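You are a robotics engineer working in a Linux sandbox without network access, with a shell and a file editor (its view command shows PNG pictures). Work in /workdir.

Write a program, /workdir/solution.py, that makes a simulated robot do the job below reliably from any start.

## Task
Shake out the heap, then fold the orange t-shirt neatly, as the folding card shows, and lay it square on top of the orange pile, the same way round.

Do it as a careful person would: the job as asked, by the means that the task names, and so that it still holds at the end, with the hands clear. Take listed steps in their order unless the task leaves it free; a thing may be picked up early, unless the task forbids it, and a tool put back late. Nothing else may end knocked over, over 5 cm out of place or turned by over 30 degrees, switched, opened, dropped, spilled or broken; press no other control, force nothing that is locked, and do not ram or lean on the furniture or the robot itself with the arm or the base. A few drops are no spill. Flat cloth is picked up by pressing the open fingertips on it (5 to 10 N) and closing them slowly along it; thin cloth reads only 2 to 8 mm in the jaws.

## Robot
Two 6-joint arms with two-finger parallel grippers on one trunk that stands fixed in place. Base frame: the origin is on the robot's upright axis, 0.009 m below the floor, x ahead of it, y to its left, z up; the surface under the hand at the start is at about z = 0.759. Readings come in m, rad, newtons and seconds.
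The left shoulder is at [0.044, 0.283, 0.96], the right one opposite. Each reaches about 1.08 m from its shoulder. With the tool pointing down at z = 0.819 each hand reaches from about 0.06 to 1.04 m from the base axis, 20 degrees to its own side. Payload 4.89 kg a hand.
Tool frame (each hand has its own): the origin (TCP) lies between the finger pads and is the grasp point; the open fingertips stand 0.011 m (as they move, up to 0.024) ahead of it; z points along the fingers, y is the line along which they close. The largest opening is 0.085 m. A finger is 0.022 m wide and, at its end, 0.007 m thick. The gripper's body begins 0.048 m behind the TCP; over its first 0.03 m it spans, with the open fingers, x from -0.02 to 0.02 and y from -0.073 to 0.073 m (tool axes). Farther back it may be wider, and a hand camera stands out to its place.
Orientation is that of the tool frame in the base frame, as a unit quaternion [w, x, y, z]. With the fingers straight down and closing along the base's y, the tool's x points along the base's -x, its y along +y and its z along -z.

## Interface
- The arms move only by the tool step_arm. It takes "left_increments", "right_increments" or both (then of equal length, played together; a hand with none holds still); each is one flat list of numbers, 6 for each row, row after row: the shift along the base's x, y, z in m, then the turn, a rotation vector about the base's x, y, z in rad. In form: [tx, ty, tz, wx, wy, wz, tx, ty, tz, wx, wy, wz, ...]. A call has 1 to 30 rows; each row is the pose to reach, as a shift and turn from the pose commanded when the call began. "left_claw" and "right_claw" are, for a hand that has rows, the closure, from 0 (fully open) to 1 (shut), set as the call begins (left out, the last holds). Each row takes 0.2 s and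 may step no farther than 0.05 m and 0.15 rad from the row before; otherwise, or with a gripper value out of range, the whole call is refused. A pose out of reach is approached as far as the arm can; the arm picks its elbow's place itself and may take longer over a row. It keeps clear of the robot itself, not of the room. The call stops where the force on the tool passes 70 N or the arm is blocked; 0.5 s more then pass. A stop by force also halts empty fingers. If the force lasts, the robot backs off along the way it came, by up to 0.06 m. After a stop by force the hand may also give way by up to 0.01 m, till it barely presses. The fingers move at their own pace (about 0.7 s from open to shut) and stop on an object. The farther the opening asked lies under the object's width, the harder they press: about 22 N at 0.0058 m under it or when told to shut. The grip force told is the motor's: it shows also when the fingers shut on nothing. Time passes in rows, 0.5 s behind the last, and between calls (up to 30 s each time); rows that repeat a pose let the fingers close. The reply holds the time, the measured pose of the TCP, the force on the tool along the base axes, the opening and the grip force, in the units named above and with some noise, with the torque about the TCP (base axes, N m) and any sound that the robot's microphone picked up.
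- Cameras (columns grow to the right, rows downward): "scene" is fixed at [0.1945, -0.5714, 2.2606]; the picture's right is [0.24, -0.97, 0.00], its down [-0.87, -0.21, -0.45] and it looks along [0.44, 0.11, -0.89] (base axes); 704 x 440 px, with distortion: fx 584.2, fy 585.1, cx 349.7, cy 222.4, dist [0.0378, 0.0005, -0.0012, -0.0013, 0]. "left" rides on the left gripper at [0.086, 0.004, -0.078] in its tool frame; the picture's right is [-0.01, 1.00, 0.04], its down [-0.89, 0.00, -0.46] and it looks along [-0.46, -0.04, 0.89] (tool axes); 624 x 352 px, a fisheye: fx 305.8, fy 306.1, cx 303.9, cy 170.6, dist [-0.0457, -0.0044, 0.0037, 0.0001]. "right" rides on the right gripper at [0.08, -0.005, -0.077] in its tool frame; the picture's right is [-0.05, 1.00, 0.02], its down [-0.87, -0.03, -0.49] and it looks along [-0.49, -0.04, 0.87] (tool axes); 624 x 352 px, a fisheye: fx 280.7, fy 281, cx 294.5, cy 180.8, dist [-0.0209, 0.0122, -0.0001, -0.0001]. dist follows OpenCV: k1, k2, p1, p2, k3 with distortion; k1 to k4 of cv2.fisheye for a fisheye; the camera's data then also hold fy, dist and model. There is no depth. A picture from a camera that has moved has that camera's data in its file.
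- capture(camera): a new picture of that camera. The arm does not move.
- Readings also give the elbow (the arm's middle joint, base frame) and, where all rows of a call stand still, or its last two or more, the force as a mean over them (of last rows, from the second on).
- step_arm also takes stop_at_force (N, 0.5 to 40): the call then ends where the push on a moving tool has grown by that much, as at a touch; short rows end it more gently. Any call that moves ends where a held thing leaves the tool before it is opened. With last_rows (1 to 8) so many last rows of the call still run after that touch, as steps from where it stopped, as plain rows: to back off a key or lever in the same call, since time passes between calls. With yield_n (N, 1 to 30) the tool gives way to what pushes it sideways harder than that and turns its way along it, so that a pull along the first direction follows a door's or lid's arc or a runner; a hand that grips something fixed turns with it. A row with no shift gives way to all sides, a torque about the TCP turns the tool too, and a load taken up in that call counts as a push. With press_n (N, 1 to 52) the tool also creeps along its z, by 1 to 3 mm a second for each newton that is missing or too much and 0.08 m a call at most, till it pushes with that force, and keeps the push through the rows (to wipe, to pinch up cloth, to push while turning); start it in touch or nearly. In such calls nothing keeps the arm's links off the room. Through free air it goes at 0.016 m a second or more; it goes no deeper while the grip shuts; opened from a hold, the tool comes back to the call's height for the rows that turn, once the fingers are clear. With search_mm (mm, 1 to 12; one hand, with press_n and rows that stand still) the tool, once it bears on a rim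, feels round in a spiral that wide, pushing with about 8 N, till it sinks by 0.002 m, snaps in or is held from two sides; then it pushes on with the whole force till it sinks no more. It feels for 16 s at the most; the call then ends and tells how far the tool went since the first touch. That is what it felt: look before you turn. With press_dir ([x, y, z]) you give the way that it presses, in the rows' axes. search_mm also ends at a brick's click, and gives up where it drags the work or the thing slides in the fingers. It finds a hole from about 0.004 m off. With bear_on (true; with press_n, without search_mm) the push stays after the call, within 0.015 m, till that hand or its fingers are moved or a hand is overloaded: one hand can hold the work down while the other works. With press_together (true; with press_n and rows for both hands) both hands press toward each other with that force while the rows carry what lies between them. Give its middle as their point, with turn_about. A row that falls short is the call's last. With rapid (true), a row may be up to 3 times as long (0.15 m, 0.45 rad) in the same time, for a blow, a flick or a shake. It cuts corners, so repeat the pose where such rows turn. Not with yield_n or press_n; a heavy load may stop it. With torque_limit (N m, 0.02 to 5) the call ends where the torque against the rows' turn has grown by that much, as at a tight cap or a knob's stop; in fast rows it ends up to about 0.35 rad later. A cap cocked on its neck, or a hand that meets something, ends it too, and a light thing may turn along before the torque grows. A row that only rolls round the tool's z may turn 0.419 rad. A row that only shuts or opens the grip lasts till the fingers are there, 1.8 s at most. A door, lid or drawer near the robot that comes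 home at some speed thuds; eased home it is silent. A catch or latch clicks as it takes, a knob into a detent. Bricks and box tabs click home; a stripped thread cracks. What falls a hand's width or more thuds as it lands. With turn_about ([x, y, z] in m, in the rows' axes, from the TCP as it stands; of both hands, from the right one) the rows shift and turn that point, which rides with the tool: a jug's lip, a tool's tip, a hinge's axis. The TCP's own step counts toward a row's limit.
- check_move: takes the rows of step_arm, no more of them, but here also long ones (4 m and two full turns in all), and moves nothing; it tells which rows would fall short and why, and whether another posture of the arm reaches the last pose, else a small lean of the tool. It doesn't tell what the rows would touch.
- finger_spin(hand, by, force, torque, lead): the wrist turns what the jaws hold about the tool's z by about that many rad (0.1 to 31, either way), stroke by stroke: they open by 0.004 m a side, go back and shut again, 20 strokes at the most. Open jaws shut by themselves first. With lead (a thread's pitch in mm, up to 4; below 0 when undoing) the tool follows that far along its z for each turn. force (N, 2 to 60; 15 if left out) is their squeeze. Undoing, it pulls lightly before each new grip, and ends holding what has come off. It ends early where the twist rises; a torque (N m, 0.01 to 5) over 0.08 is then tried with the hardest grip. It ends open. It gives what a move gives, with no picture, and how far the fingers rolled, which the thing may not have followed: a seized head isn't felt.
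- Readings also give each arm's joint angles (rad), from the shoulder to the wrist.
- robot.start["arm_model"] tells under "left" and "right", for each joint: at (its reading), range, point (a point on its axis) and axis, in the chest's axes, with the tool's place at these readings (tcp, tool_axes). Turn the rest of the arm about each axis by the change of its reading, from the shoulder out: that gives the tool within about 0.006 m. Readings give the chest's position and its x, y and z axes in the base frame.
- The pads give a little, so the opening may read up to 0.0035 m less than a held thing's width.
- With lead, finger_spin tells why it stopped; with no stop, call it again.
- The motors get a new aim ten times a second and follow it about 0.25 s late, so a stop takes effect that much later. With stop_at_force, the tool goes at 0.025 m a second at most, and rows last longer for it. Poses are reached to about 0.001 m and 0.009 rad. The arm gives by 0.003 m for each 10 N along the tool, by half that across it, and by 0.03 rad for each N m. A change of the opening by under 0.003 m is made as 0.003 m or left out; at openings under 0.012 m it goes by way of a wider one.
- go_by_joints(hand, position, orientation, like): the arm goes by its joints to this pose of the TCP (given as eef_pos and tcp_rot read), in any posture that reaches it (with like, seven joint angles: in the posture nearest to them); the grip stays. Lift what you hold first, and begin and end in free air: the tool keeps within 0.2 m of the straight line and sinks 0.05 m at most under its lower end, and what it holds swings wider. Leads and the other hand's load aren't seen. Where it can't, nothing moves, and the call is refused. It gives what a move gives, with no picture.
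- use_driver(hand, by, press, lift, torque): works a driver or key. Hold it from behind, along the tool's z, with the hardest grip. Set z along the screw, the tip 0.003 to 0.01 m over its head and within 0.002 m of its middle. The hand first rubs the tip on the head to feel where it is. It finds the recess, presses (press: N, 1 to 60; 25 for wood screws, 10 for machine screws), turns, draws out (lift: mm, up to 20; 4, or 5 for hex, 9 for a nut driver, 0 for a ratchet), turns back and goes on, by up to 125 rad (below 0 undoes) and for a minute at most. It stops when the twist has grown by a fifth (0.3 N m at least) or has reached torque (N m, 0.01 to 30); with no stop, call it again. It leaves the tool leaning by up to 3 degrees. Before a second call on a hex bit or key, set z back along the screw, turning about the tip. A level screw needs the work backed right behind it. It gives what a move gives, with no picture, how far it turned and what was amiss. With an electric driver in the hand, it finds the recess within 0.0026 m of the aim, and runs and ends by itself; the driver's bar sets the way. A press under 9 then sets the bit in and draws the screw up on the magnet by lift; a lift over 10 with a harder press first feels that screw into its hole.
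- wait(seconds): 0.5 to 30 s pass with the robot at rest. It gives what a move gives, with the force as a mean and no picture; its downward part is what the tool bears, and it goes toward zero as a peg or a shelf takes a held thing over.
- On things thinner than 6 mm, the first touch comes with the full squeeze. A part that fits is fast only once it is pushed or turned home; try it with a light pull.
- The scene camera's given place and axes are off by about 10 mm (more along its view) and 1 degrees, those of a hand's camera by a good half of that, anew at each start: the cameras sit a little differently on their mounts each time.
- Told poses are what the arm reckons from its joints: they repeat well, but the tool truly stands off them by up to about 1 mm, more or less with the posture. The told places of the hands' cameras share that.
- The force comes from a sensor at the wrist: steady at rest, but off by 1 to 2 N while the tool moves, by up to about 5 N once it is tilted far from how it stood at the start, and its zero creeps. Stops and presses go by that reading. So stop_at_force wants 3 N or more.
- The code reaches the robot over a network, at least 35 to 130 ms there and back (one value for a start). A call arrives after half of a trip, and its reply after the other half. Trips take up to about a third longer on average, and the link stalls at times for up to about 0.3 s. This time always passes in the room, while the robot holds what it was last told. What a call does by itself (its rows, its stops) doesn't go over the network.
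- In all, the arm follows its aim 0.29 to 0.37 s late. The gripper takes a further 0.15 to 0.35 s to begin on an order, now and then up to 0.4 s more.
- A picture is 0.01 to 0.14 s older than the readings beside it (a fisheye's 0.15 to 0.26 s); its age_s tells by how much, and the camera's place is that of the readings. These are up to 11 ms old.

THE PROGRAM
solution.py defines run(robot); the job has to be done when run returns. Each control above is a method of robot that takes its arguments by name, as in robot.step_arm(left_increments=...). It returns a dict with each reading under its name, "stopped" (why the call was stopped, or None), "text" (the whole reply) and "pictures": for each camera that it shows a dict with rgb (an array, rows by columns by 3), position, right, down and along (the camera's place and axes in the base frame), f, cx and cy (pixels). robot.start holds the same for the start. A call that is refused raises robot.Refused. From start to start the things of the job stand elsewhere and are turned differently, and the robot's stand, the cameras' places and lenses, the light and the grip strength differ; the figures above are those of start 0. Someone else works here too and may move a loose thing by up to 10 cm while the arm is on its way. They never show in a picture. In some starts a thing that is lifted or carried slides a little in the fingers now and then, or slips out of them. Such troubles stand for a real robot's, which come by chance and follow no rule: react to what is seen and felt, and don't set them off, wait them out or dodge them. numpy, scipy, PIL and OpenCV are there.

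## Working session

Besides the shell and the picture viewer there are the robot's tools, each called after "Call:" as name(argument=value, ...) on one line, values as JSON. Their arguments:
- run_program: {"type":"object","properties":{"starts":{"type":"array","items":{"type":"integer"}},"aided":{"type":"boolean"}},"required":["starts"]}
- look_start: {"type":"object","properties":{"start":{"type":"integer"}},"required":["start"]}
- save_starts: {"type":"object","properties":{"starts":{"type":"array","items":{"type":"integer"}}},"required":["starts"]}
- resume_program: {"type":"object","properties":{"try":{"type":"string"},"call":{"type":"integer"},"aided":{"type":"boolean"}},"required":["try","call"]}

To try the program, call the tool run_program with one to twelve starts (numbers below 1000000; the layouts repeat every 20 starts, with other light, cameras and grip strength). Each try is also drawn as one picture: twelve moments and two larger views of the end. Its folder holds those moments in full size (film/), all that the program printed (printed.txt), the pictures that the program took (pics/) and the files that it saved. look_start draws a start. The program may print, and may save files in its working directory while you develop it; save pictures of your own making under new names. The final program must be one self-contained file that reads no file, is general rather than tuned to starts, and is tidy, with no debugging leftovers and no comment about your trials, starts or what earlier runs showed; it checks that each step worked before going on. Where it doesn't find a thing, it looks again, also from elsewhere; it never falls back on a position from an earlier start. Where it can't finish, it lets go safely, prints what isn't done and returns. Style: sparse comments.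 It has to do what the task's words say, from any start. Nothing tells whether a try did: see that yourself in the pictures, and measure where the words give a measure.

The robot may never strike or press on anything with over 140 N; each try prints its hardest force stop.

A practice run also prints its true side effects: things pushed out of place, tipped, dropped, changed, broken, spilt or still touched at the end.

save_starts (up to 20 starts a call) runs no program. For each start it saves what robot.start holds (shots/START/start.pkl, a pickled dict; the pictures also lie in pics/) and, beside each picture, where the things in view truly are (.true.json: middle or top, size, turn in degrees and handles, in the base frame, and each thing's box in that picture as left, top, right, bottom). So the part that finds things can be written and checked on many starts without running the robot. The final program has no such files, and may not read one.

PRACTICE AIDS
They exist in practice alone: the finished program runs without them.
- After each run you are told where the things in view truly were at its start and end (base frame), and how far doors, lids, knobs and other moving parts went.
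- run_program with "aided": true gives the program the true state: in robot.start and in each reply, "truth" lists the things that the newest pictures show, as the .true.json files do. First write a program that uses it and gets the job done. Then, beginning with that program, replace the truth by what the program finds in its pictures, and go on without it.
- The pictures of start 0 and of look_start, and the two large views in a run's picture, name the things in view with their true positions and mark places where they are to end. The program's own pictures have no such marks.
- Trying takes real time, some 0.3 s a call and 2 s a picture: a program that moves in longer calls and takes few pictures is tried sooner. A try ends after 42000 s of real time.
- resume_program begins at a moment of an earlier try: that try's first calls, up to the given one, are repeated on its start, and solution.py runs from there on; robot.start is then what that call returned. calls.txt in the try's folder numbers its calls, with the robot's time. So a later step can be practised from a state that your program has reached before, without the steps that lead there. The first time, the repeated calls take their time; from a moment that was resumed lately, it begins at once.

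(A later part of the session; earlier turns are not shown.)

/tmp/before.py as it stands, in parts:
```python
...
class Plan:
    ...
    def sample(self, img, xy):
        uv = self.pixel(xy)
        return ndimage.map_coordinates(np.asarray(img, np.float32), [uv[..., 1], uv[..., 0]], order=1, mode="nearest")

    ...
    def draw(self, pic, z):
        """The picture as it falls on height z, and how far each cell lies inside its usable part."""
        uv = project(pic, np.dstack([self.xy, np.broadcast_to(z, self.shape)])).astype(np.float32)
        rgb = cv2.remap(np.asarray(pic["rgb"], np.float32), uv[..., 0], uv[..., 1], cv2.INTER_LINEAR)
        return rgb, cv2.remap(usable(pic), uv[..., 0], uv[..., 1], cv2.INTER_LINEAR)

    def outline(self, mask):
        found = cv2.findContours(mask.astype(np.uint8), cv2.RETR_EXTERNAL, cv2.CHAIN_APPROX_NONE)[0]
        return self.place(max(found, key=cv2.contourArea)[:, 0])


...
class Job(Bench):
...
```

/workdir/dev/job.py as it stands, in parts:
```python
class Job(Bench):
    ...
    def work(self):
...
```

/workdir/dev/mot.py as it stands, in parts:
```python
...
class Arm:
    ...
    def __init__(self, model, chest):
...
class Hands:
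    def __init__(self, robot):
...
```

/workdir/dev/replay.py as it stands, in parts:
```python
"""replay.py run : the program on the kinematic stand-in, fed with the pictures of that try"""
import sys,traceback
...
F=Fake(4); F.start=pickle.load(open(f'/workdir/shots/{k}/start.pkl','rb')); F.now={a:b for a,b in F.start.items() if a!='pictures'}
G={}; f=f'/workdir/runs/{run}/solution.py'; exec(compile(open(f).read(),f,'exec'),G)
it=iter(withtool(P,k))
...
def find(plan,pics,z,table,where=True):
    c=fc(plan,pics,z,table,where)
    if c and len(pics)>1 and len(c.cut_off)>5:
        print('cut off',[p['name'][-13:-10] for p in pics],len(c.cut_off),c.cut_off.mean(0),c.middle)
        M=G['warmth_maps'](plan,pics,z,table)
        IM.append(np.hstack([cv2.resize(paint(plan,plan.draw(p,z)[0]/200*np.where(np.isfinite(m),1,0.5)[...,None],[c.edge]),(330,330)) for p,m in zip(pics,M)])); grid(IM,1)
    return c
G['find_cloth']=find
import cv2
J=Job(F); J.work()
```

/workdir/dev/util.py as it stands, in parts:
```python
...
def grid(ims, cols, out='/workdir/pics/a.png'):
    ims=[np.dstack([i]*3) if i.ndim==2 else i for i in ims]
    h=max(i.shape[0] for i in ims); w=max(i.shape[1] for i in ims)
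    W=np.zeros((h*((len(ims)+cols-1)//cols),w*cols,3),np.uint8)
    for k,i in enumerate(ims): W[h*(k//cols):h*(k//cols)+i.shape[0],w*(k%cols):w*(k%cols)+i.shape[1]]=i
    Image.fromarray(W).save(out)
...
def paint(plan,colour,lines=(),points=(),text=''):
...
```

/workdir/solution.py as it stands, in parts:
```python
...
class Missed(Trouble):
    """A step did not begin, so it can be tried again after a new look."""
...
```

```bash
cd /workdir/dev && cat util.py | head -70; cat > replay2.py <<'E'
import re
src=open('replay.py').read().replace("J=Job(F); J.work()","")
exec(src)
IM2=[]
def init(s,*a):
    Exception.__init__(s,*a)
    fr=sys._getframe(1); L=fr.f_locals
    if fr.f_code.co_name=='hover':
        plan,ps,T=L['plan'],L['pics'],L['T']; c=L['cloth']
        print('TROUBLE',[p['name'][-13:] for p in ps],L['bare'].sum()*plan.res**2,plan.xy[L['bare']].mean(0),c.middle,c.area)
        M=G['warmth_maps'](plan,ps,T.z+0.003,T)
        row=[cv2.resize(paint(plan,plan.draw(p,T.z+0.003)[0]/200*np.where(np.isfinite(m),1,0.5)[...,None],[c.edge,plan.outline(L['bare'])]),(352,352)) for p,m in zip(ps,M)]
        IM2.append(np.hstack(row+[np.asarray(p['rgb']) for p in ps])); grid(IM2[::3],1,'/workdir/pics/c.png')
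G['Trouble'].__init__=init
J=Job(F); J.work()
E
timeout 560 python3 replay2.py 030_start163 2>&1 | grep TROUBLE
```

```text
import json, glob, os
import numpy as np
from PIL import Image
def load(png):
    d=json.load(open(png[:-4]+'.json'))
    for k in ('position','right','down','along','dist'): d[k]=np.array(d[k])
    d['rgb']=np.array(Image.open(png).convert('RGB')); d['name']=png
    return d
def pics(run, cam=''):
    return [load(f) for f in sorted(glob.glob(f'/workdir/runs/{run}/pics/*{cam}.png'))]
def grid(ims, cols, out='/workdir/pics/a.png'):
    ims=[np.dstack([i]*3) if i.ndim==2 else i for i in ims]
    h=max(i.shape[0] for i in ims); w=max(i.shape[1] for i in ims)
    W=np.zeros((h*((len(ims)+cols-1)//cols),w*cols,3),np.uint8)
    for k,i in enumerate(ims): W[h*(k//cols):h*(k//cols)+i.shape[0],w*(k%cols):w*(k%cols)+i.shape[1]]=i
    Image.fromarray(W).save(out)
import pickle
def withtool(P, s, width=0.085):
    from lib import cam_axes, Rot
    st=pickle.load(open(f'/workdir/shots/{s}/start.pkl','rb'))
    for p in P:
        h=p['name'].split('_')[-1][:-4]; p['camera']=h
        if h=='scene': continue
        w,x,y,z=st[h+'_tcp_rot']; R0=Rot.from_quat([x,y,z,w]).as_matrix(); q=st['pictures'][h]
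        mp,mR=R0.T@(q['position']-np.array(st[h+'_eef_pos'])),R0.T@cam_axes(q).T
        R=cam_axes(p).T@mR.T
        p['tool']=(p['position']-R@mp,R,width)
    return P
def survey(run):
    import lib
    S=pickle.load(open(f'/workdir/runs/{run}/survey.pkl','rb')); T=lib.Table.__new__(lib.Table); vars(T).update(S['table'])
    return S,T
def paint(plan,colour,lines=(),points=(),text=''):
    import cv2
    im = np.ascontiguousarray(np.clip(colour * 225, 0, 255).astype(np.uint8))
    for k, l in enumerate(lines):
        cv2.polylines(im, [np.round(plan.pixel(l) * 16).astype(np.int32)], True, [(0, 0, 255), (0, 160, 0), (200, 0, 200)][k % 3], 1, cv2.LINE_AA, 4)
    for p in points: cv2.circle(im, tuple(int(v) for v in plan.pixel(p[:2])), 3, (0, 0, 0), -1)
    for k,t in enumerate(text.split('\n')): cv2.putText(im,t,(3,13+14*k),0,0.42,(200,0,0),1,cv2.LINE_AA)
    return im
TROUBLE ['/133_left.png', '134_right.png'] 0.000816 [0.74  0.088] [ 0.615 -0.052] 0.10453599999999999
TROUBLE ['/141_left.png', '142_right.png'] 0.001008 [0.751 0.072] [ 0.616 -0.053] 0.10513199999999999
TROUBLE ['/149_left.png', '150_right.png'] 0.000816 [0.74  0.087] [ 0.615 -0.053] 0.10495199999999999
TROUBLE ['/235_left.png', '236_right.png'] 0.001008 [ 0.744 -0.082] [ 0.622 -0.109] 0.137208
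TROUBLE ['/242_left.png', '243_right.png'] 0.0012959999999999998 [ 0.733 -0.053] [ 0.622 -0.108] 0.13794
TROUBLE ['/250_left.png', '251_right.png'] 0.0009599999999999999 [ 0.741 -0.092] [ 0.622 -0.11 ] 0.137352
TROUBLE ['/257_left.png', '258_right.png'] 0.001472 [ 0.737 -0.048] [ 0.621 -0.108] 0.13852
TROUBLE ['/265_left.png', '266_right.png'] 0.0009599999999999999 [ 0.744 -0.078] [ 0.622 -0.109] 0.137436
TROUBLE ['/272_left.png', '273_right.png'] 0.000832 [ 0.75  -0.118] [ 0.621 -0.109] 0.136684
TROUBLE ['/334_left.png', '335_right.png'] 0.0012 [0.733 0.072] [ 0.599 -0.051] 0.109016
```

View /workdir/pics/c.png

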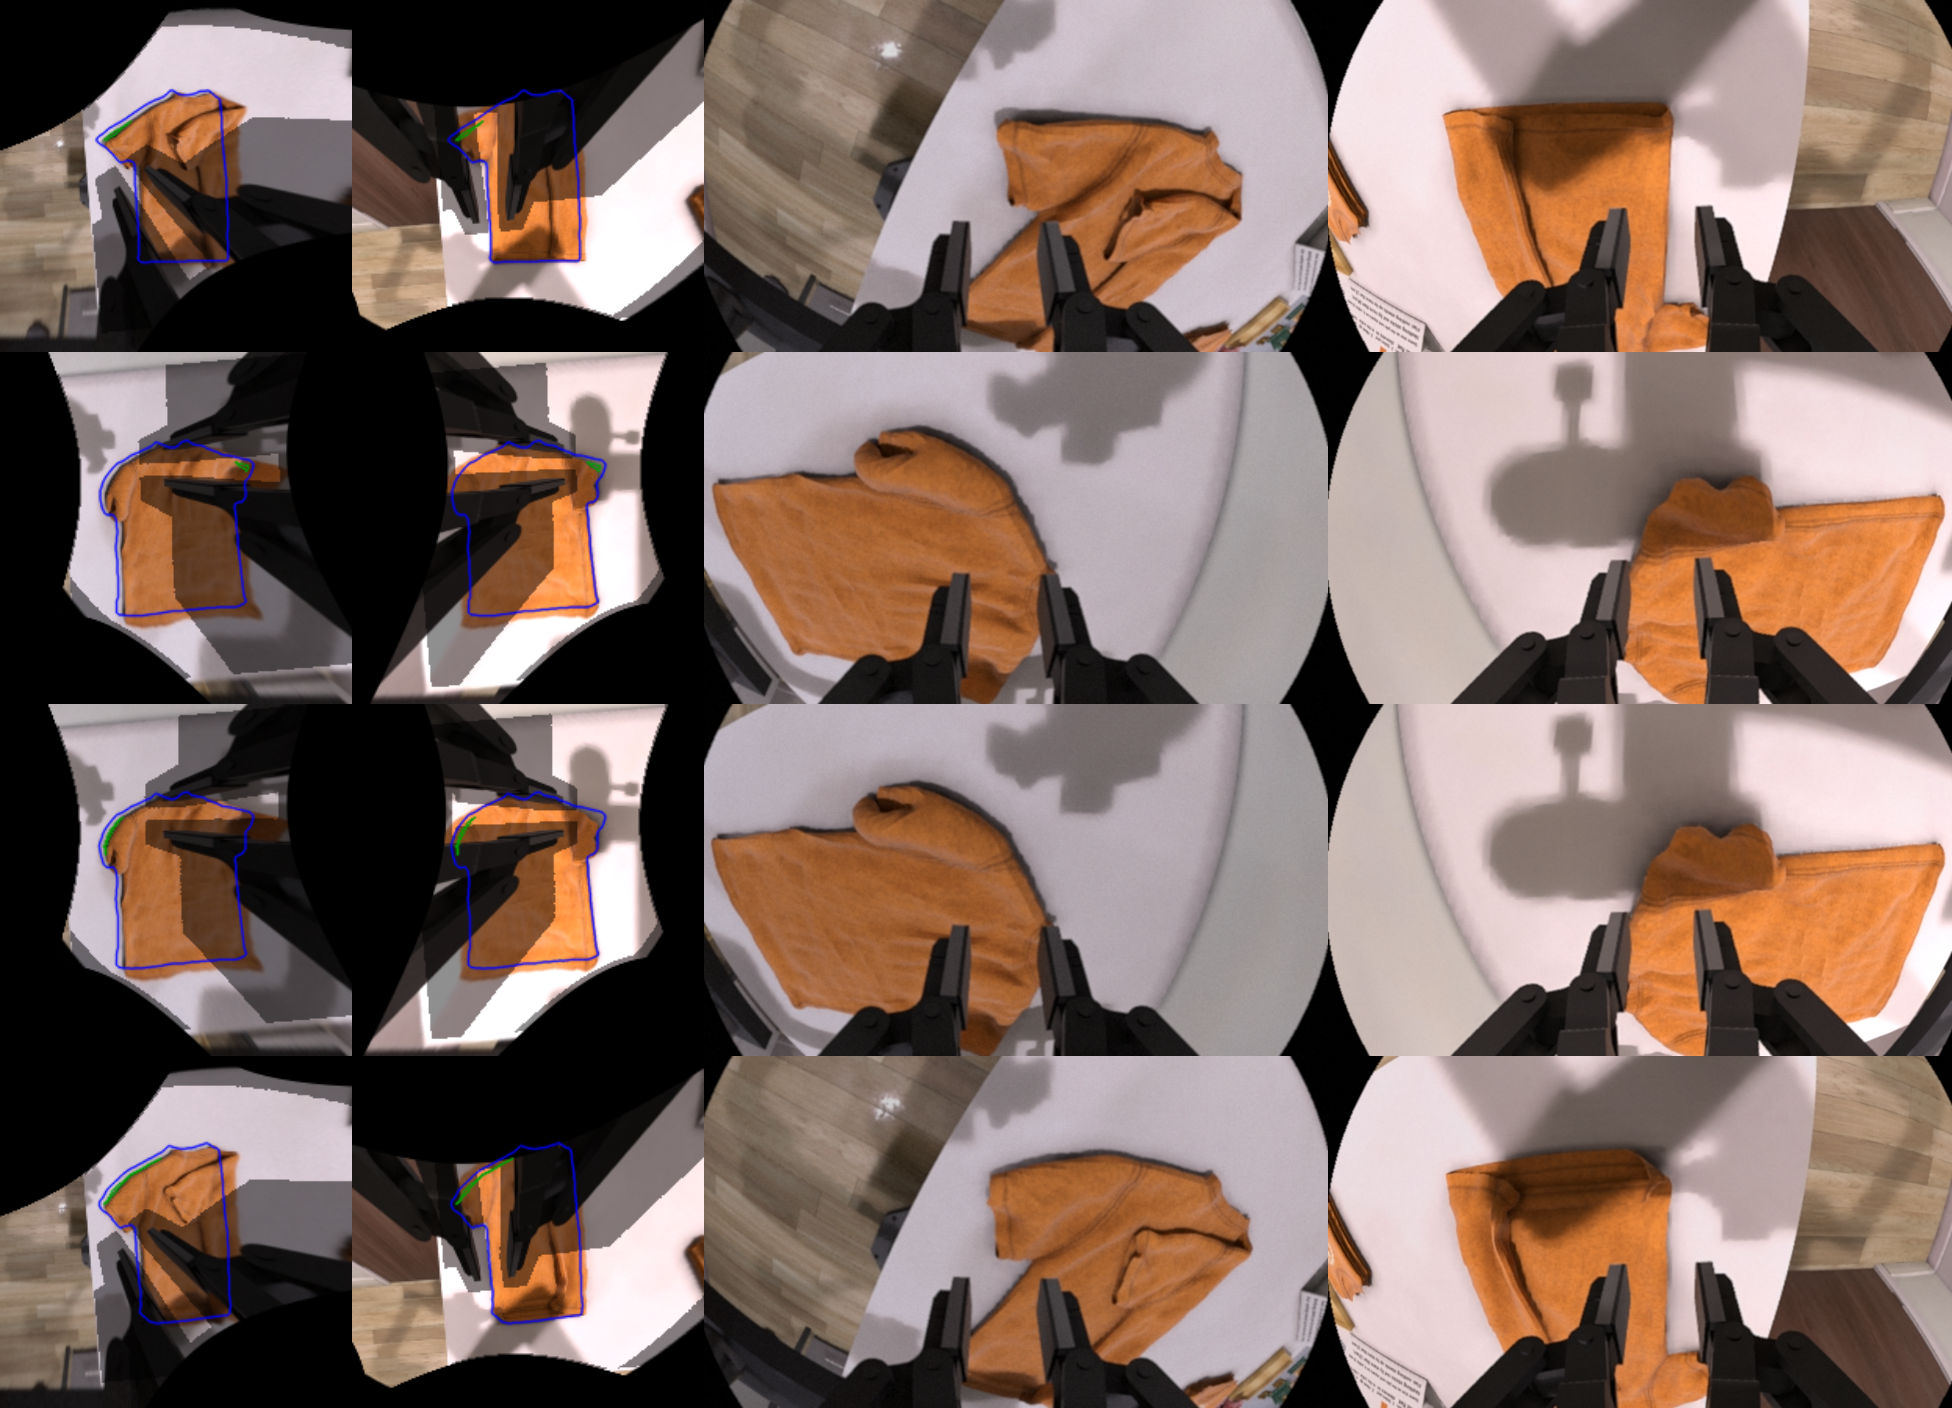

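```bash
cd /workdir/dev && cat tidy.py | head -50; grep -n "the cloth has been moved" -r --include=*.py . | grep -v "^./lib.py" ; grep -n "self.table = self.reach = self.around" -r --include=*.py . 
```

```text
"""Build the final file: the sources without the debugging lines."""
import re, ast, sys
DEBUG = re.compile(r'\s*(note|say|keep|snap|stereo|overtime|verdict|final|hovered|pickle\.dump)\(')
src = ''.join(open(f + '.py').read() for f in 'cam mot see pile shape reach work job'.split())
out = '\n'.join(l for l in src.split('\n') if not DEBUG.match(l))
tree = ast.parse(out)
open('/workdir/solution.py', 'w').write(out)
names = [n.id for n in ast.walk(tree) if isinstance(n, ast.Name) and isinstance(n.ctx, ast.Load)] + [n.attr for n in ast.walk(tree) if isinstance(n, ast.Attribute) and isinstance(n.ctx, ast.Load)]
for n in ast.walk(tree):
    if isinstance(n, (ast.FunctionDef, ast.ClassDef)) and n.name not in names and n.name not in ('run', '__init__'): print('unused', n.name)
    if isinstance(n, ast.Attribute) and isinstance(n.ctx, ast.Store) and n.attr not in names: print('unused attr', n.attr)
    if isinstance(n, ast.FunctionDef):
        loads = {x.id for x in ast.walk(n) if isinstance(x, ast.Name) and isinstance(x.ctx, ast.Load)}
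        for v in {x.id for x in ast.walk(n) if isinstance(x, ast.Name) and isinstance(x.ctx, ast.Store)} | {a.arg for a in n.args.args}:
            if v not in loads and v != '_': print('unused in', n.name, v)
L = out.split('\n'); print(len(L), 'lines;', sum(len(l) > 120 for l in L), 'over 120')
if len(sys.argv) > 1:
    for i, l in enumerate(L):
        if len(l) > 120: print(len(l), l)
./work.py:170:            raise Missed("the cloth has been moved")
./work.py:15:        self.table = self.reach = self.around = self.pile = self.home = self.top = None
```

```bash
cd /workdir/dev && sed -n 152,172p work.py; nproc; cat > replay3.py <<'E'
src=open('replay.py').read().replace("J=Job(F); J.work()","").replace("exec(compile(open(f).read(),f,'exec'),G)","""txt=open(f).read().replace('''        if bare.sum() * plan.res**2 > 0.0008:''','''        print('HOVER',__import__('sys')._getframe(2).f_code.co_name,[round(1e4*(bare&(cloth.plan.sample(cloth.depth, plan.xy) > margin+d)).sum()*plan.res**2,1).item() for d in (0,0.005,0.01,0.015,0.02)],cloth.middle)
        if bare.sum() * plan.res**2 > 0.0008:'''); exec(compile(txt,f,'exec'),G)""").replace("G['find_cloth']=find\n","")
exec(src)
J=Job(F); J.work()
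E
timeout 560 python3 replay3.py 030_start163 2>&1 | grep HOVER
```

```text
                break
        return guess

    def hover(self, goal, opening, cloth, margin=0.013):
        """Go over the cloth, and see that it still lies where it did."""
        H, T = self.hands, self.table
        aside = {h: unit(self.park[h][:2] - s[:2]) for h, s in goal.items()}
        places = [{**self.park, **{h: moved(s, d * aside[h], z) for h, s in goal.items()}}
                  for z, d in product((0.13, 0.08), (0, 0.03, 0.06))]
        self.travel(max(places, key=lambda p: min(0.02, H.gap(p))), opening)
        plan = Plan(cloth.middle - 0.45, cloth.middle + 0.45, 0.004)
        pics = [H.look(h) for h in goal]
        w = warmth_maps(plan, pics, T.z + 0.003, T).min(0)
        near = np.min([np.linalg.norm(plan.xy - pic["position"][:2], axis=-1) for pic in pics], 0) < 0.3
        was = near & (cloth.plan.sample(cloth.depth, plan.xy) > margin) & (T.inside(plan.xy) > 0.01)
        bare = morph(w < 0.1, cv2.MORPH_OPEN, 0.03 / plan.res) & was
        hovered(self, pics, plan, w, was, bare)
        if bare.sum() * plan.res**2 > 0.0008:
            raise Missed("the cloth has been moved")

    def pinch(self, grips, cloth, opening, gather=False, thick=0.002):
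2
HOVER lift [0.8, 0.0, 0.0, 0.0, 0.0] [0.726 0.023]
HOVER lift [1.6, 0.0, 0.0, 0.0, 0.0] [ 0.539 -0.113]
HOVER fold [0.0, 0.0, 0.0, 0.0, 0.0] [ 0.62  -0.105]
HOVER fold [8.2, 2.2, 0.2, 0.0, 0.0] [ 0.615 -0.052]
HOVER fold [10.1, 1.8, 0.0, 0.0, 0.0] [ 0.616 -0.053]
HOVER fold [8.2, 2.1, 0.0, 0.0, 0.0] [ 0.615 -0.053]
HOVER lift [0.0, 0.0, 0.0, 0.0, 0.0] [ 0.617 -0.054]
HOVER lift [2.2, 0.0, 0.0, 0.0, 0.0] [ 0.518 -0.125]
HOVER lift [0.8, 0.0, 0.0, 0.0, 0.0] [ 0.572 -0.111]
HOVER lift [2.6, 0.0, 0.0, 0.0, 0.0] [ 0.622 -0.122]
HOVER lift [10.1, 2.6, 0.2, 0.0, 0.0] [ 0.622 -0.109]
HOVER lift [13.0, 2.9, 0.3, 0.0, 0.0] [ 0.622 -0.108]
HOVER lift [9.6, 2.1, 0.2, 0.0, 0.0] [ 0.622 -0.11 ]
HOVER lift [14.7, 3.5, 0.5, 0.0, 0.0] [ 0.621 -0.108]
HOVER lift [9.6, 2.6, 0.2, 0.0, 0.0] [ 0.622 -0.109]
HOVER lift [8.3, 1.6, 0.2, 0.0, 0.0] [ 0.621 -0.109]
HOVER lift [4.3, 0.2, 0.0, 0.0, 0.0] [ 0.62  -0.109]
HOVER lift [2.4, 0.0, 0.0, 0.0, 0.0] [ 0.569 -0.102]
HOVER fold [0.0, 0.0, 0.0, 0.0, 0.0] [ 0.605 -0.103]
HOVER fold [12.0, 1.6, 0.0, 0.0, 0.0] [ 0.599 -0.051]
HOVER fold [4.2, 0.5, 0.0, 0.0, 0.0] [ 0.598 -0.052]
HOVER crease [0.0, 0.0, 0.0, 0.0, 0.0] [ 0.598 -0.103]
HOVER fold [0.2, 0.0, 0.0, 0.0, 0.0] [ 0.599 -0.1  ]
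HOVER stack [0.0, 0.0, 0.0, 0.0, 0.0] [ 0.71  -0.091]
HOVER stack [0.0, 0.0, 0.0, 0.0, 0.0] [ 0.516 -0.572]
HOVER stack [0.0, 0.0, 0.0, 0.0, 0.0] [0.759 0.024]
HOVER stack [0.0, 0.0, 0.0, 0.0, 0.0] [ 0.503 -0.221]
HOVER push_home [0.0, 0.0, 0.0, 0.0, 0.0] [ 0.506 -0.22 ]
HOVER push_home [0.0, 0.0, 0.0, 0.0, 0.0] [ 0.516 -0.409]
```

Call:
save_starts(starts=[136,155,156,160,161,162,164,165,166,167,168])

```text
shots/136: start.pkl, pics/000_scene.true.json, pics/000_right.true.json, pics/000_left.true.json
shots/155: start.pkl, pics/000_scene.true.json, pics/000_right.true.json, pics/000_left.true.json
shots/156: start.pkl, pics/000_scene.true.json, pics/000_right.true.json, pics/000_left.true.json
shots/160: start.pkl, pics/000_scene.true.json, pics/000_right.true.json, pics/000_left.true.json
shots/161: start.pkl, pics/000_scene.true.json, pics/000_right.true.json, pics/000_left.true.json
shots/162: start.pkl, pics/000_scene.true.json, pics/000_right.true.json, pics/000_left.true.json
shots/164: start.pkl, pics/000_scene.true.json, pics/000_right.true.json, pics/000_left.true.json
shots/165: start.pkl, pics/000_scene.true.json, pics/000_right.true.json, pics/000_left.true.json
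shots/166: start.pkl, pics/000_scene.true.json, pics/000_right.true.json, pics/000_left.true.json
shots/167: start.pkl, pics/000_scene.true.json, pics/000_right.true.json, pics/000_left.true.json
shots/168: start.pkl, pics/000_scene.true.json, pics/000_right.true.json, pics/000_left.true.json
```

```bash
cd /workdir/dev && python3 - <<'E'
s=open('work.py').read()
s=s.replace("self.table = self.reach = self.around = self.pile = self.home = self.top = None","self.table = self.reach = self.around = self.doubted = self.pile = self.home = self.top = None")
s=s.replace('''        """Go over the cloth, and see that it still lies where it did."""
        H, T = self.hands, self.table
''','''        """Go over the cloth, and see that it still lies where it did. Raised edges seem shifted
        from so near, so the margin grows once a new look has found doubted cloth unmoved."""
        H, T = self.hands, self.table
        if self.doubted and np.linalg.norm(cloth.middle - self.doubted.middle) < 0.008:
            margin += 0.015
''')
s=s.replace('''            raise Missed("the cloth has been moved")''','''            self.doubted = cloth
            raise Missed("the cloth has been moved")''')
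open('work.py','w').write(s)
E
python3 tidy.py; diff tidy_b.txt ../solution.py; cp ../solution.py tidy_c.txt; python3 -c "import runpy; runpy.run_path('/workdir/solution.py'); print('ok')"
```

```text
1579 lines; 0 over 120
996c996
<         self.table = self.reach = self.around = self.pile = self.home = self.top = None
---
>         self.table = self.reach = self.around = self.doubted = self.pile = self.home = self.top = None
1128c1128,1129
<         """Go over the cloth, and see that it still lies where it did."""
---
>         """Go over the cloth, and see that it still lies where it did. Raised edges seem shifted
>         from so near, so the margin grows once a new look has found doubted cloth unmoved."""
1129a1131,1132
>         if self.doubted and np.linalg.norm(cloth.middle - self.doubted.middle) < 0.008:
>             margin += 0.015
1140a1144
>             self.doubted = cloth
ok
```

Call:
run_program(starts=[163,169,170,171,172,173,174,175,176,177,178,179])

```text
start 163: the program ran to its end; ended at 453 s after 245 calls; force stops 0; side effects: none; picture: runs/033_start163/film.png
truly, at the start (base frame, m): orange t-shirt middle [0.722, 0.014, 0.785], its own corners (two of the hem, then the upper outer ends) [[0.801, 0.004, 0.755], [0.728, 0.009, 0.755], [0.692, 0.12, 0.755], [0.762, -0.072, 0.755]], the middle of its top edge [0.644, 0.051, 0.759], 20% lying open; door lever middle [1.015, 0.405, 1.024], turned to -0.0 degrees (shut 0.0, open 40.0)
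truly, at the end (base frame, m): orange t-shirt middle [0.501, -0.57, 0.8], its own corners (two of the hem, then the upper outer ends) [[0.565, -0.489, 0.792], [0.591, -0.562, 0.801], [0.522, -0.513, 0.806], [0.569, -0.622, 0.807]], the middle of its top edge [0.61, -0.526, 0.796], 27% lying open; folded orange t-shirt middle [0.507, -0.571, 0.779]; folded orange t-shirt middle [0.508, -0.572, 0.762]
truly, parts that move: door lever turns from 0 (shut) to 40 (open) degrees: -0 at the start, -0 to -0 on the way, -0 at the end; light switch rocker turns from -7 (shut) to 7 (open) degrees: 7 at the start, 7 to 7 on the way, 7 at the end
Done: the t-shirt lies folded on the orange pile.

start 169: the program ran to its end; ended at 456 s after 244 calls; force stops 0; side effects: none; picture: runs/033_start169/film.png
truly, at the start (base frame, m): orange t-shirt middle [0.713, 0.055, 0.789], its own corners (two of the hem, then the upper outer ends) [[0.789, 0.033, 0.759], [0.718, 0.049, 0.759], [0.699, 0.164, 0.759], [0.739, -0.036, 0.759]], the middle of its top edge [0.642, 0.104, 0.763], 21% lying open
truly, at the end (base frame, m): orange t-shirt middle [0.478, -0.48, 0.805], its own corners (two of the hem, then the upper outer ends) [[0.548, -0.417, 0.8], [0.565, -0.466, 0.804], [0.479, -0.424, 0.799], [0.546, -0.529, 0.81]], the middle of its top edge [0.588, -0.424, 0.798], 27% lying open; folded orange t-shirt middle [0.482, -0.474, 0.784]; folded orange t-shirt middle [0.483, -0.475, 0.766]
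truly, parts that move: light switch rocker turns from -7 (shut) to 7 (open) degrees: 7 at the start, 7 to 7 on the way, 7 at the end; door lever turns from 0 (shut) to 40 (open) degrees: -0 at the start, -0 to -0 on the way, -0 at the end
Done: the t-shirt lies folded on the orange pile.

start 170: the program ran to its end; ended at 479 s after 248 calls; force stops 0; side effects: none; picture: runs/033_start170/film.png
truly, at the start (base frame, m): orange t-shirt middle [0.773, -0.133, 0.787], its own corners (two of the hem, then the upper outer ends) [[0.849, -0.158, 0.757], [0.778, -0.139, 0.757], [0.765, -0.023, 0.757], [0.795, -0.224, 0.757]], the middle of its top edge [0.704, -0.08, 0.761], 21% lying open; folded orange t-shirt middle [0.512, -0.65, 0.786]
truly, at the end (base frame, m): orange t-shirt middle [0.496, -0.637, 0.802], its own corners (two of the hem, then the upper outer ends) [[0.588, -0.665, 0.802], [0.572, -0.696, 0.803], [0.543, -0.602, 0.799], [0.519, -0.697, 0.808]], the middle of its top edge [0.611, -0.67, 0.798], 26% lying open; folded orange t-shirt middle [0.508, -0.642, 0.782]; folded orange t-shirt middle [0.509, -0.644, 0.764]
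truly, parts that move: light switch rocker turns from -7 (shut) to 7 (open) degrees: 7 at the start, 7 to 7 on the way, 7 at the end; door lever turns from 0 (shut) to 40 (open) degrees: -0 at the start, -0 to -0 on the way, -0 at the end
Done: the t-shirt lies folded on the orange pile.

start 171: the program ran to its end; ended at 441 s after 238 calls; force stops 0; side effects: none; picture: runs/033_start171/film.png
truly, at the start (base frame, m): orange t-shirt middle [0.749, -0.07, 0.781], its own corners (two of the hem, then the upper outer ends) [[0.824, -0.044, 0.75], [0.757, -0.072, 0.75], [0.675, 0.011, 0.75], [0.823, -0.129, 0.75]], the middle of its top edge [0.663, -0.072, 0.754], 20% lying open; folded orange t-shirt middle [0.531, -0.609, 0.779]; folded orange t-shirt middle [0.531, -0.609, 0.759]
truly, at the end (base frame, m): orange t-shirt middle [0.516, -0.601, 0.796], its own corners (two of the hem, then the upper outer ends) [[0.603, -0.588, 0.8], [0.602, -0.63, 0.796], [0.544, -0.547, 0.794], [0.545, -0.67, 0.797]], the middle of its top edge [0.636, -0.595, 0.791], 26% lying open; folded orange t-shirt middle [0.529, -0.603, 0.775]; folded orange t-shirt middle [0.531, -0.604, 0.757]
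truly, parts that move: light switch rocker turns from -7 (shut) to 7 (open) degrees: 7 at the start, 7 to 7 on the way, 7 at the end; door lever turns from 0 (shut) to 40 (open) degrees: -0 at the start, -0 to -0 on the way, -0 at the end
Done: the t-shirt lies folded on the orange pile.

start 172: the program ran to its end; ended at 408 s after 226 calls; force stops 0; side effects: none; picture: runs/033_start172/film.png
truly, at the start (base frame, m): orange t-shirt middle [0.706, 0.205, 0.784], its own corners (two of the hem, then the upper outer ends) [[0.783, 0.186, 0.754], [0.712, 0.2, 0.754], [0.689, 0.314, 0.754], [0.735, 0.116, 0.754]], the middle of its top edge [0.633, 0.252, 0.758], 20% lying open; folded orange t-shirt middle [0.456, -0.358, 0.783]; folded orange t-shirt middle [0.456, -0.358, 0.763]
truly, at the end (base frame, m): orange t-shirt middle [0.442, -0.35, 0.8], its own corners (two of the hem, then the upper outer ends) [[0.547, -0.356, 0.796], [0.5, -0.42, 0.796], [0.495, -0.333, 0.8], [0.434, -0.418, 0.809]], the middle of its top edge [0.55, -0.402, 0.795], 28% lying open; folded orange t-shirt middle [0.45, -0.353, 0.78]; folded orange t-shirt middle [0.45, -0.354, 0.761]; red drape middle [0.426, -0.63, 0.771], its own corners [[0.393, -0.616, 0.753], [0.351, -0.687, 0.77], [0.503, -0.684, 0.753], [0.443, -0.54, 0.753]], 28% lying open
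truly, parts that move: light switch rocker turns from -7 (shut) to 7 (open) degrees: 7 at the start, 7 to 7 on the way, 7 at the end; door lever turns from 0 (shut) to 40 (open) degrees: -0 at the start, -0 to -0 on the way, -0 at the end
Done: the t-shirt lies folded on the orange pile.

start 173: the program ran to its end; ended at 433 s after 239 calls; force stops 0; side effects: none; picture: runs/033_start173/film.png
truly, at the start (base frame, m): orange t-shirt middle [0.783, 0.036, 0.782], its own corners (two of the hem, then the upper outer ends) [[0.862, 0.032, 0.752], [0.789, 0.032, 0.752], [0.744, 0.139, 0.752], [0.829, -0.046, 0.752]], the middle of its top edge [0.702, 0.067, 0.756], 21% lying open; folded orange t-shirt middle [0.551, -0.542, 0.78]
truly, at the end (base frame, m): orange t-shirt middle [0.538, -0.531, 0.799], its own corners (two of the hem, then the upper outer ends) [[0.642, -0.548, 0.797], [0.615, -0.61, 0.797], [0.581, -0.507, 0.796], [0.547, -0.611, 0.806]], the middle of its top edge [0.645, -0.569, 0.794], 27% lying open; folded orange t-shirt middle [0.551, -0.533, 0.778]; folded orange t-shirt middle [0.551, -0.535, 0.759]
truly, parts that move: light switch rocker turns from -7 (shut) to 7 (open) degrees: 7 at the start, 7 to 7 on the way, 7 at the end; door lever turns from 0 (shut) to 40 (open) degrees: -0 at the start, -0 to -0 on the way, -0 at the end
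Done: the t-shirt lies folded on the orange pile.

start 174: the program ran to its end; ended at 468 s after 247 calls; force stops 0; side effects: none; picture: runs/033_start174/film.png
truly, at the start (base frame, m): orange t-shirt middle [0.783, -0.22, 0.779], its own corners (two of the hem, then the upper outer ends) [[0.861, -0.23, 0.749], [0.789, -0.225, 0.749], [0.751, -0.115, 0.749], [0.823, -0.306, 0.749]], the middle of its top edge [0.704, -0.184, 0.753], 20% lying open
truly, at the end (base frame, m): orange t-shirt middle [0.495, -0.821, 0.795], its own corners (two of the hem, then the upper outer ends) [[0.556, -0.758, 0.794], [0.569, -0.796, 0.792], [0.505, -0.76, 0.801], [0.562, -0.86, 0.805]], the middle of its top edge [0.584, -0.745, 0.79], 25% lying open; folded orange t-shirt middle [0.504, -0.819, 0.774]; folded orange t-shirt middle [0.506, -0.82, 0.756]
truly, parts that move: light switch rocker turns from -7 (shut) to 7 (open) degrees: 7 at the start, 7 to 7 on the way, 7 at the end; door lever turns from 0 (shut) to 40 (open) degrees: -0 at the start, -0 to -0 on the way, -0 at the end
Done: the t-shirt lies folded on the orange pile.

start 175: the program ran to its end; ended at 449 s after 240 calls; force stops 0; side effects: none; picture: runs/033_start175/film.png
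truly, at the start (base frame, m): orange t-shirt middle [0.811, 0.252, 0.783], its own corners (two of the hem, then the upper outer ends) [[0.877, 0.296, 0.753], [0.819, 0.253, 0.752], [0.719, 0.312, 0.752], [0.897, 0.214, 0.752]], the middle of its top edge [0.728, 0.229, 0.756], 20% lying open
truly, at the end (base frame, m): orange t-shirt middle [0.586, -0.38, 0.799], its own corners (two of the hem, then the upper outer ends) [[0.668, -0.323, 0.799], [0.671, -0.396, 0.793], [0.633, -0.334, 0.8], [0.642, -0.432, 0.814]], the middle of its top edge [0.698, -0.336, 0.794], 27% lying open; folded orange t-shirt middle [0.592, -0.376, 0.778]; folded orange t-shirt middle [0.593, -0.377, 0.76]; red drape middle [0.497, -0.632, 0.77], its own corners [[0.463, -0.621, 0.752], [0.426, -0.695, 0.768], [0.577, -0.681, 0.752], [0.508, -0.542, 0.752]], 28% lying open
truly, parts that move: light switch rocker turns from -7 (shut) to 7 (open) degrees: 7 at the start, 7 to 7 on the way, 7 at the end; door lever turns from 0 (shut) to 40 (open) degrees: -0 at the start, -0 to -0 on the way, -0 at the end
Done: the t-shirt lies folded on the orange pile.

start 176: the program ran to its end; ended at 423 s after 234 calls; force stops 0; side effects: none; picture: runs/033_start176/film.png
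truly, at the start (base frame, m): orange t-shirt middle [0.807, 0.24, 0.788], its own corners (two of the hem, then the upper outer ends) [[0.878, 0.275, 0.758], [0.815, 0.239, 0.758], [0.723, 0.311, 0.758], [0.888, 0.191, 0.758]], the middle of its top edge [0.721, 0.228, 0.762], 20% lying open; door lever middle [1.006, 0.616, 1.027], turned to -0.0 degrees (shut 0.0, open 40.0); folded orange t-shirt middle [0.571, -0.373, 0.786]; folded orange t-shirt middle [0.571, -0.373, 0.766]
truly, at the end (base frame, m): orange t-shirt middle [0.552, -0.379, 0.803], its own corners (two of the hem, then the upper outer ends) [[0.608, -0.305, 0.798], [0.655, -0.386, 0.799], [0.567, -0.314, 0.798], [0.612, -0.424, 0.814]], the middle of its top edge [0.665, -0.33, 0.799], 26% lying open; folded orange t-shirt middle [0.564, -0.374, 0.783]; folded orange t-shirt middle [0.565, -0.375, 0.765]; red drape middle [0.469, -0.636, 0.775], its own corners [[0.435, -0.623, 0.757], [0.396, -0.696, 0.774], [0.548, -0.687, 0.757], [0.483, -0.545, 0.757]], 28% lying open
truly, parts that move: door lever turns from 0 (shut) to 40 (open) degrees: -0 at the start, -0 to -0 on the way, -0 at the end; light switch rocker turns from -7 (shut) to 7 (open) degrees: 7 at the start, 7 to 7 on the way, 7 at the end
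Done: the t-shirt lies folded on the orange pile.

start 177: the program ran to its end; ended at 472 s after 248 calls; force stops 0; side effects: none; picture: runs/033_start177/film.png
truly, at the start (base frame, m): orange t-shirt middle [0.859, -0.137, 0.785], its own corners (two of the hem, then the upper outer ends) [[0.938, -0.139, 0.755], [0.865, -0.141, 0.755], [0.817, -0.035, 0.755], [0.907, -0.218, 0.755]], the middle of its top edge [0.777, -0.108, 0.759], 21% lying open; folded orange t-shirt middle [0.45, -0.612, 0.783]; folded orange t-shirt middle [0.45, -0.612, 0.763]
truly, at the end (base frame, m): orange t-shirt middle [0.431, -0.615, 0.802], its own corners (two of the hem, then the upper outer ends) [[0.496, -0.552, 0.797], [0.52, -0.605, 0.8], [0.44, -0.541, 0.799], [0.482, -0.662, 0.809]], the middle of its top edge [0.542, -0.568, 0.796], 26% lying open; folded orange t-shirt middle [0.446, -0.609, 0.78]; folded orange t-shirt middle [0.447, -0.61, 0.762]
truly, parts that move: light switch rocker turns from -7 (shut) to 7 (open) degrees: 7 at the start, 7 to 7 on the way, 7 at the end; door lever turns from 0 (shut) to 40 (open) degrees: -0 at the start, -0 to -0 on the way, -0 at the end
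Done: the t-shirt lies folded on the orange pile.

start 178: the program ran to its end; ended at 501 s after 262 calls; force stops 0; side effects: none; picture: runs/033_start178/film.png
truly, at the start (base frame, m): orange t-shirt middle [0.864, -0.203, 0.786], its own corners (two of the hem, then the upper outer ends) [[0.934, -0.165, 0.756], [0.872, -0.204, 0.756], [0.777, -0.135, 0.756], [0.946, -0.249, 0.756]], the middle of its top edge [0.779, -0.219, 0.76], 21% lying open; folded orange t-shirt middle [0.618, -0.752, 0.785]; folded orange t-shirt middle [0.618, -0.752, 0.765]
truly, at the end (base frame, m): orange t-shirt middle [0.607, -0.74, 0.803], its own corners (two of the hem, then the upper outer ends) [[0.668, -0.782, 0.8], [0.64, -0.816, 0.802], [0.656, -0.744, 0.807], [0.597, -0.804, 0.815]], the middle of its top edge [0.686, -0.833, 0.797], 28% lying open; folded orange t-shirt middle [0.611, -0.749, 0.781]; folded orange t-shirt middle [0.613, -0.752, 0.763]
truly, parts that move: light switch rocker turns from -7 (shut) to 7 (open) degrees: 7 at the start, 7 to 7 on the way, 7 at the end; door lever turns from 0 (shut) to 40 (open) degrees: -0 at the start, -0 to -0 on the way, -0 at the end
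Done: the t-shirt lies folded on the orange pile.

start 179: the program ran to its end; ended at 557 s after 289 calls; force stops 0; side effects: none; picture: runs/033_start179/film.png
truly, at the start (base frame, m): orange t-shirt middle [0.73, 0.12, 0.788], its own corners (two of the hem, then the upper outer ends) [[0.81, 0.117, 0.758], [0.737, 0.116, 0.758], [0.691, 0.223, 0.758], [0.777, 0.038, 0.758]], the middle of its top edge [0.649, 0.151, 0.762], 21% lying open
truly, at the end (base frame, m): orange t-shirt middle [0.416, -0.525, 0.803], its own corners (two of the hem, then the upper outer ends) [[0.497, -0.491, 0.804], [0.494, -0.577, 0.798], [0.464, -0.487, 0.804], [0.468, -0.55, 0.822]], the middle of its top edge [0.529, -0.534, 0.799], 27% lying open; folded orange t-shirt middle [0.432, -0.525, 0.783]; folded orange t-shirt middle [0.432, -0.526, 0.765]
truly, parts that move: light switch rocker turns from -7 (shut) to 7 (open) degrees: 7 at the start, 7 to 7 on the way, 7 at the end; door lever turns from 0 (shut) to 40 (open) degrees: -0 at the start, -0 to -0 on the way, -0 at the end
Done: the t-shirt lies folded on the orange pile.
```

```bash
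cd /workdir/dev && python3 ev.py $(cd ../runs; ls -d 033_*)
```

```text
033_start163 pile [213, 174] stack [227, 176] extent grew [13, 7] moved 6 turned -4 print off [6, 9] top 5/50/98% [19, 27, 35]
033_start169 pile [212, 176] stack [232, 171] extent grew [20, -7] moved 15 turned 5 print off [4, 9] top 5/50/98% [23, 31, 35]
033_start170 pile [211, 175] stack [223, 171] extent grew [13, -1] moved 8 turned -2 print off [-3, 5] top 5/50/98% [21, 29, 37]
033_start171 pile [211, 175] stack [224, 171] extent grew [15, 0] moved 6 turned -1 print off [-1, 8] top 5/50/98% [24, 32, 40]
033_start172 pile [212, 174] stack [228, 174] extent grew [18, 4] moved 5 turned -3 print off [4, 4] top 5/50/98% [19, 27, 39]
033_start173 pile [212, 175] stack [222, 178] extent grew [11, 5] moved 8 turned -2 print off [1, 11] top 5/50/98% [19, 27, 53]
033_start174 pile [211, 175] stack [222, 171] extent grew [15, 1] moved 8 turned -2 print off [0, 10] top 5/50/98% [18, 28, 42]
033_start175 pile [211, 177] stack [229, 171] extent grew [22, 3] moved 6 turned -3 print off [6, 19] top 5/50/98% [17, 25, 35]
033_start176 pile [212, 177] stack [227, 169] extent grew [16, 4] moved 5 turned -4 print off [-1, 7] top 5/50/98% [21, 29, 35]
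033_start177 pile [212, 176] stack [224, 172] extent grew [10, 0] moved 6 turned -2 print off [2, 3] top 5/50/98% [20, 28, 38]
033_start178 pile [211, 174] stack [226, 179] extent grew [15, 7] moved 3 turned -0 print off [6, 6] top 5/50/98% [18, 28, 38]
033_start179 pile [212, 176] stack [224, 180] extent grew [11, 10] moved 4 turned -0 print off [-2, 2] top 5/50/98% [21, 27, 45]
```

Call:
save_starts(starts=[169,170,171,172,173,174,175,176,177,178,179])

```text
shots/169: start.pkl, pics/000_scene.true.json, pics/000_right.true.json, pics/000_left.true.json
shots/170: start.pkl, pics/000_scene.true.json, pics/000_right.true.json, pics/000_left.true.json
shots/171: start.pkl, pics/000_scene.true.json, pics/000_right.true.json, pics/000_left.true.json
shots/172: start.pkl, pics/000_scene.true.json, pics/000_right.true.json, pics/000_left.true.json
shots/173: start.pkl, pics/000_scene.true.json, pics/000_right.true.json, pics/000_left.true.json
shots/174: start.pkl, pics/000_scene.true.json, pics/000_right.true.json, pics/000_left.true.json
shots/175: start.pkl, pics/000_scene.true.json, pics/000_right.true.json, pics/000_left.true.json
shots/176: start.pkl, pics/000_scene.true.json, pics/000_right.true.json, pics/000_left.true.json
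shots/177: start.pkl, pics/000_scene.true.json, pics/000_right.true.json, pics/000_left.true.json
shots/178: start.pkl, pics/000_scene.true.json, pics/000_right.true.json, pics/000_left.true.json
shots/179: start.pkl, pics/000_scene.true.json, pics/000_right.true.json, pics/000_left.true.json
```

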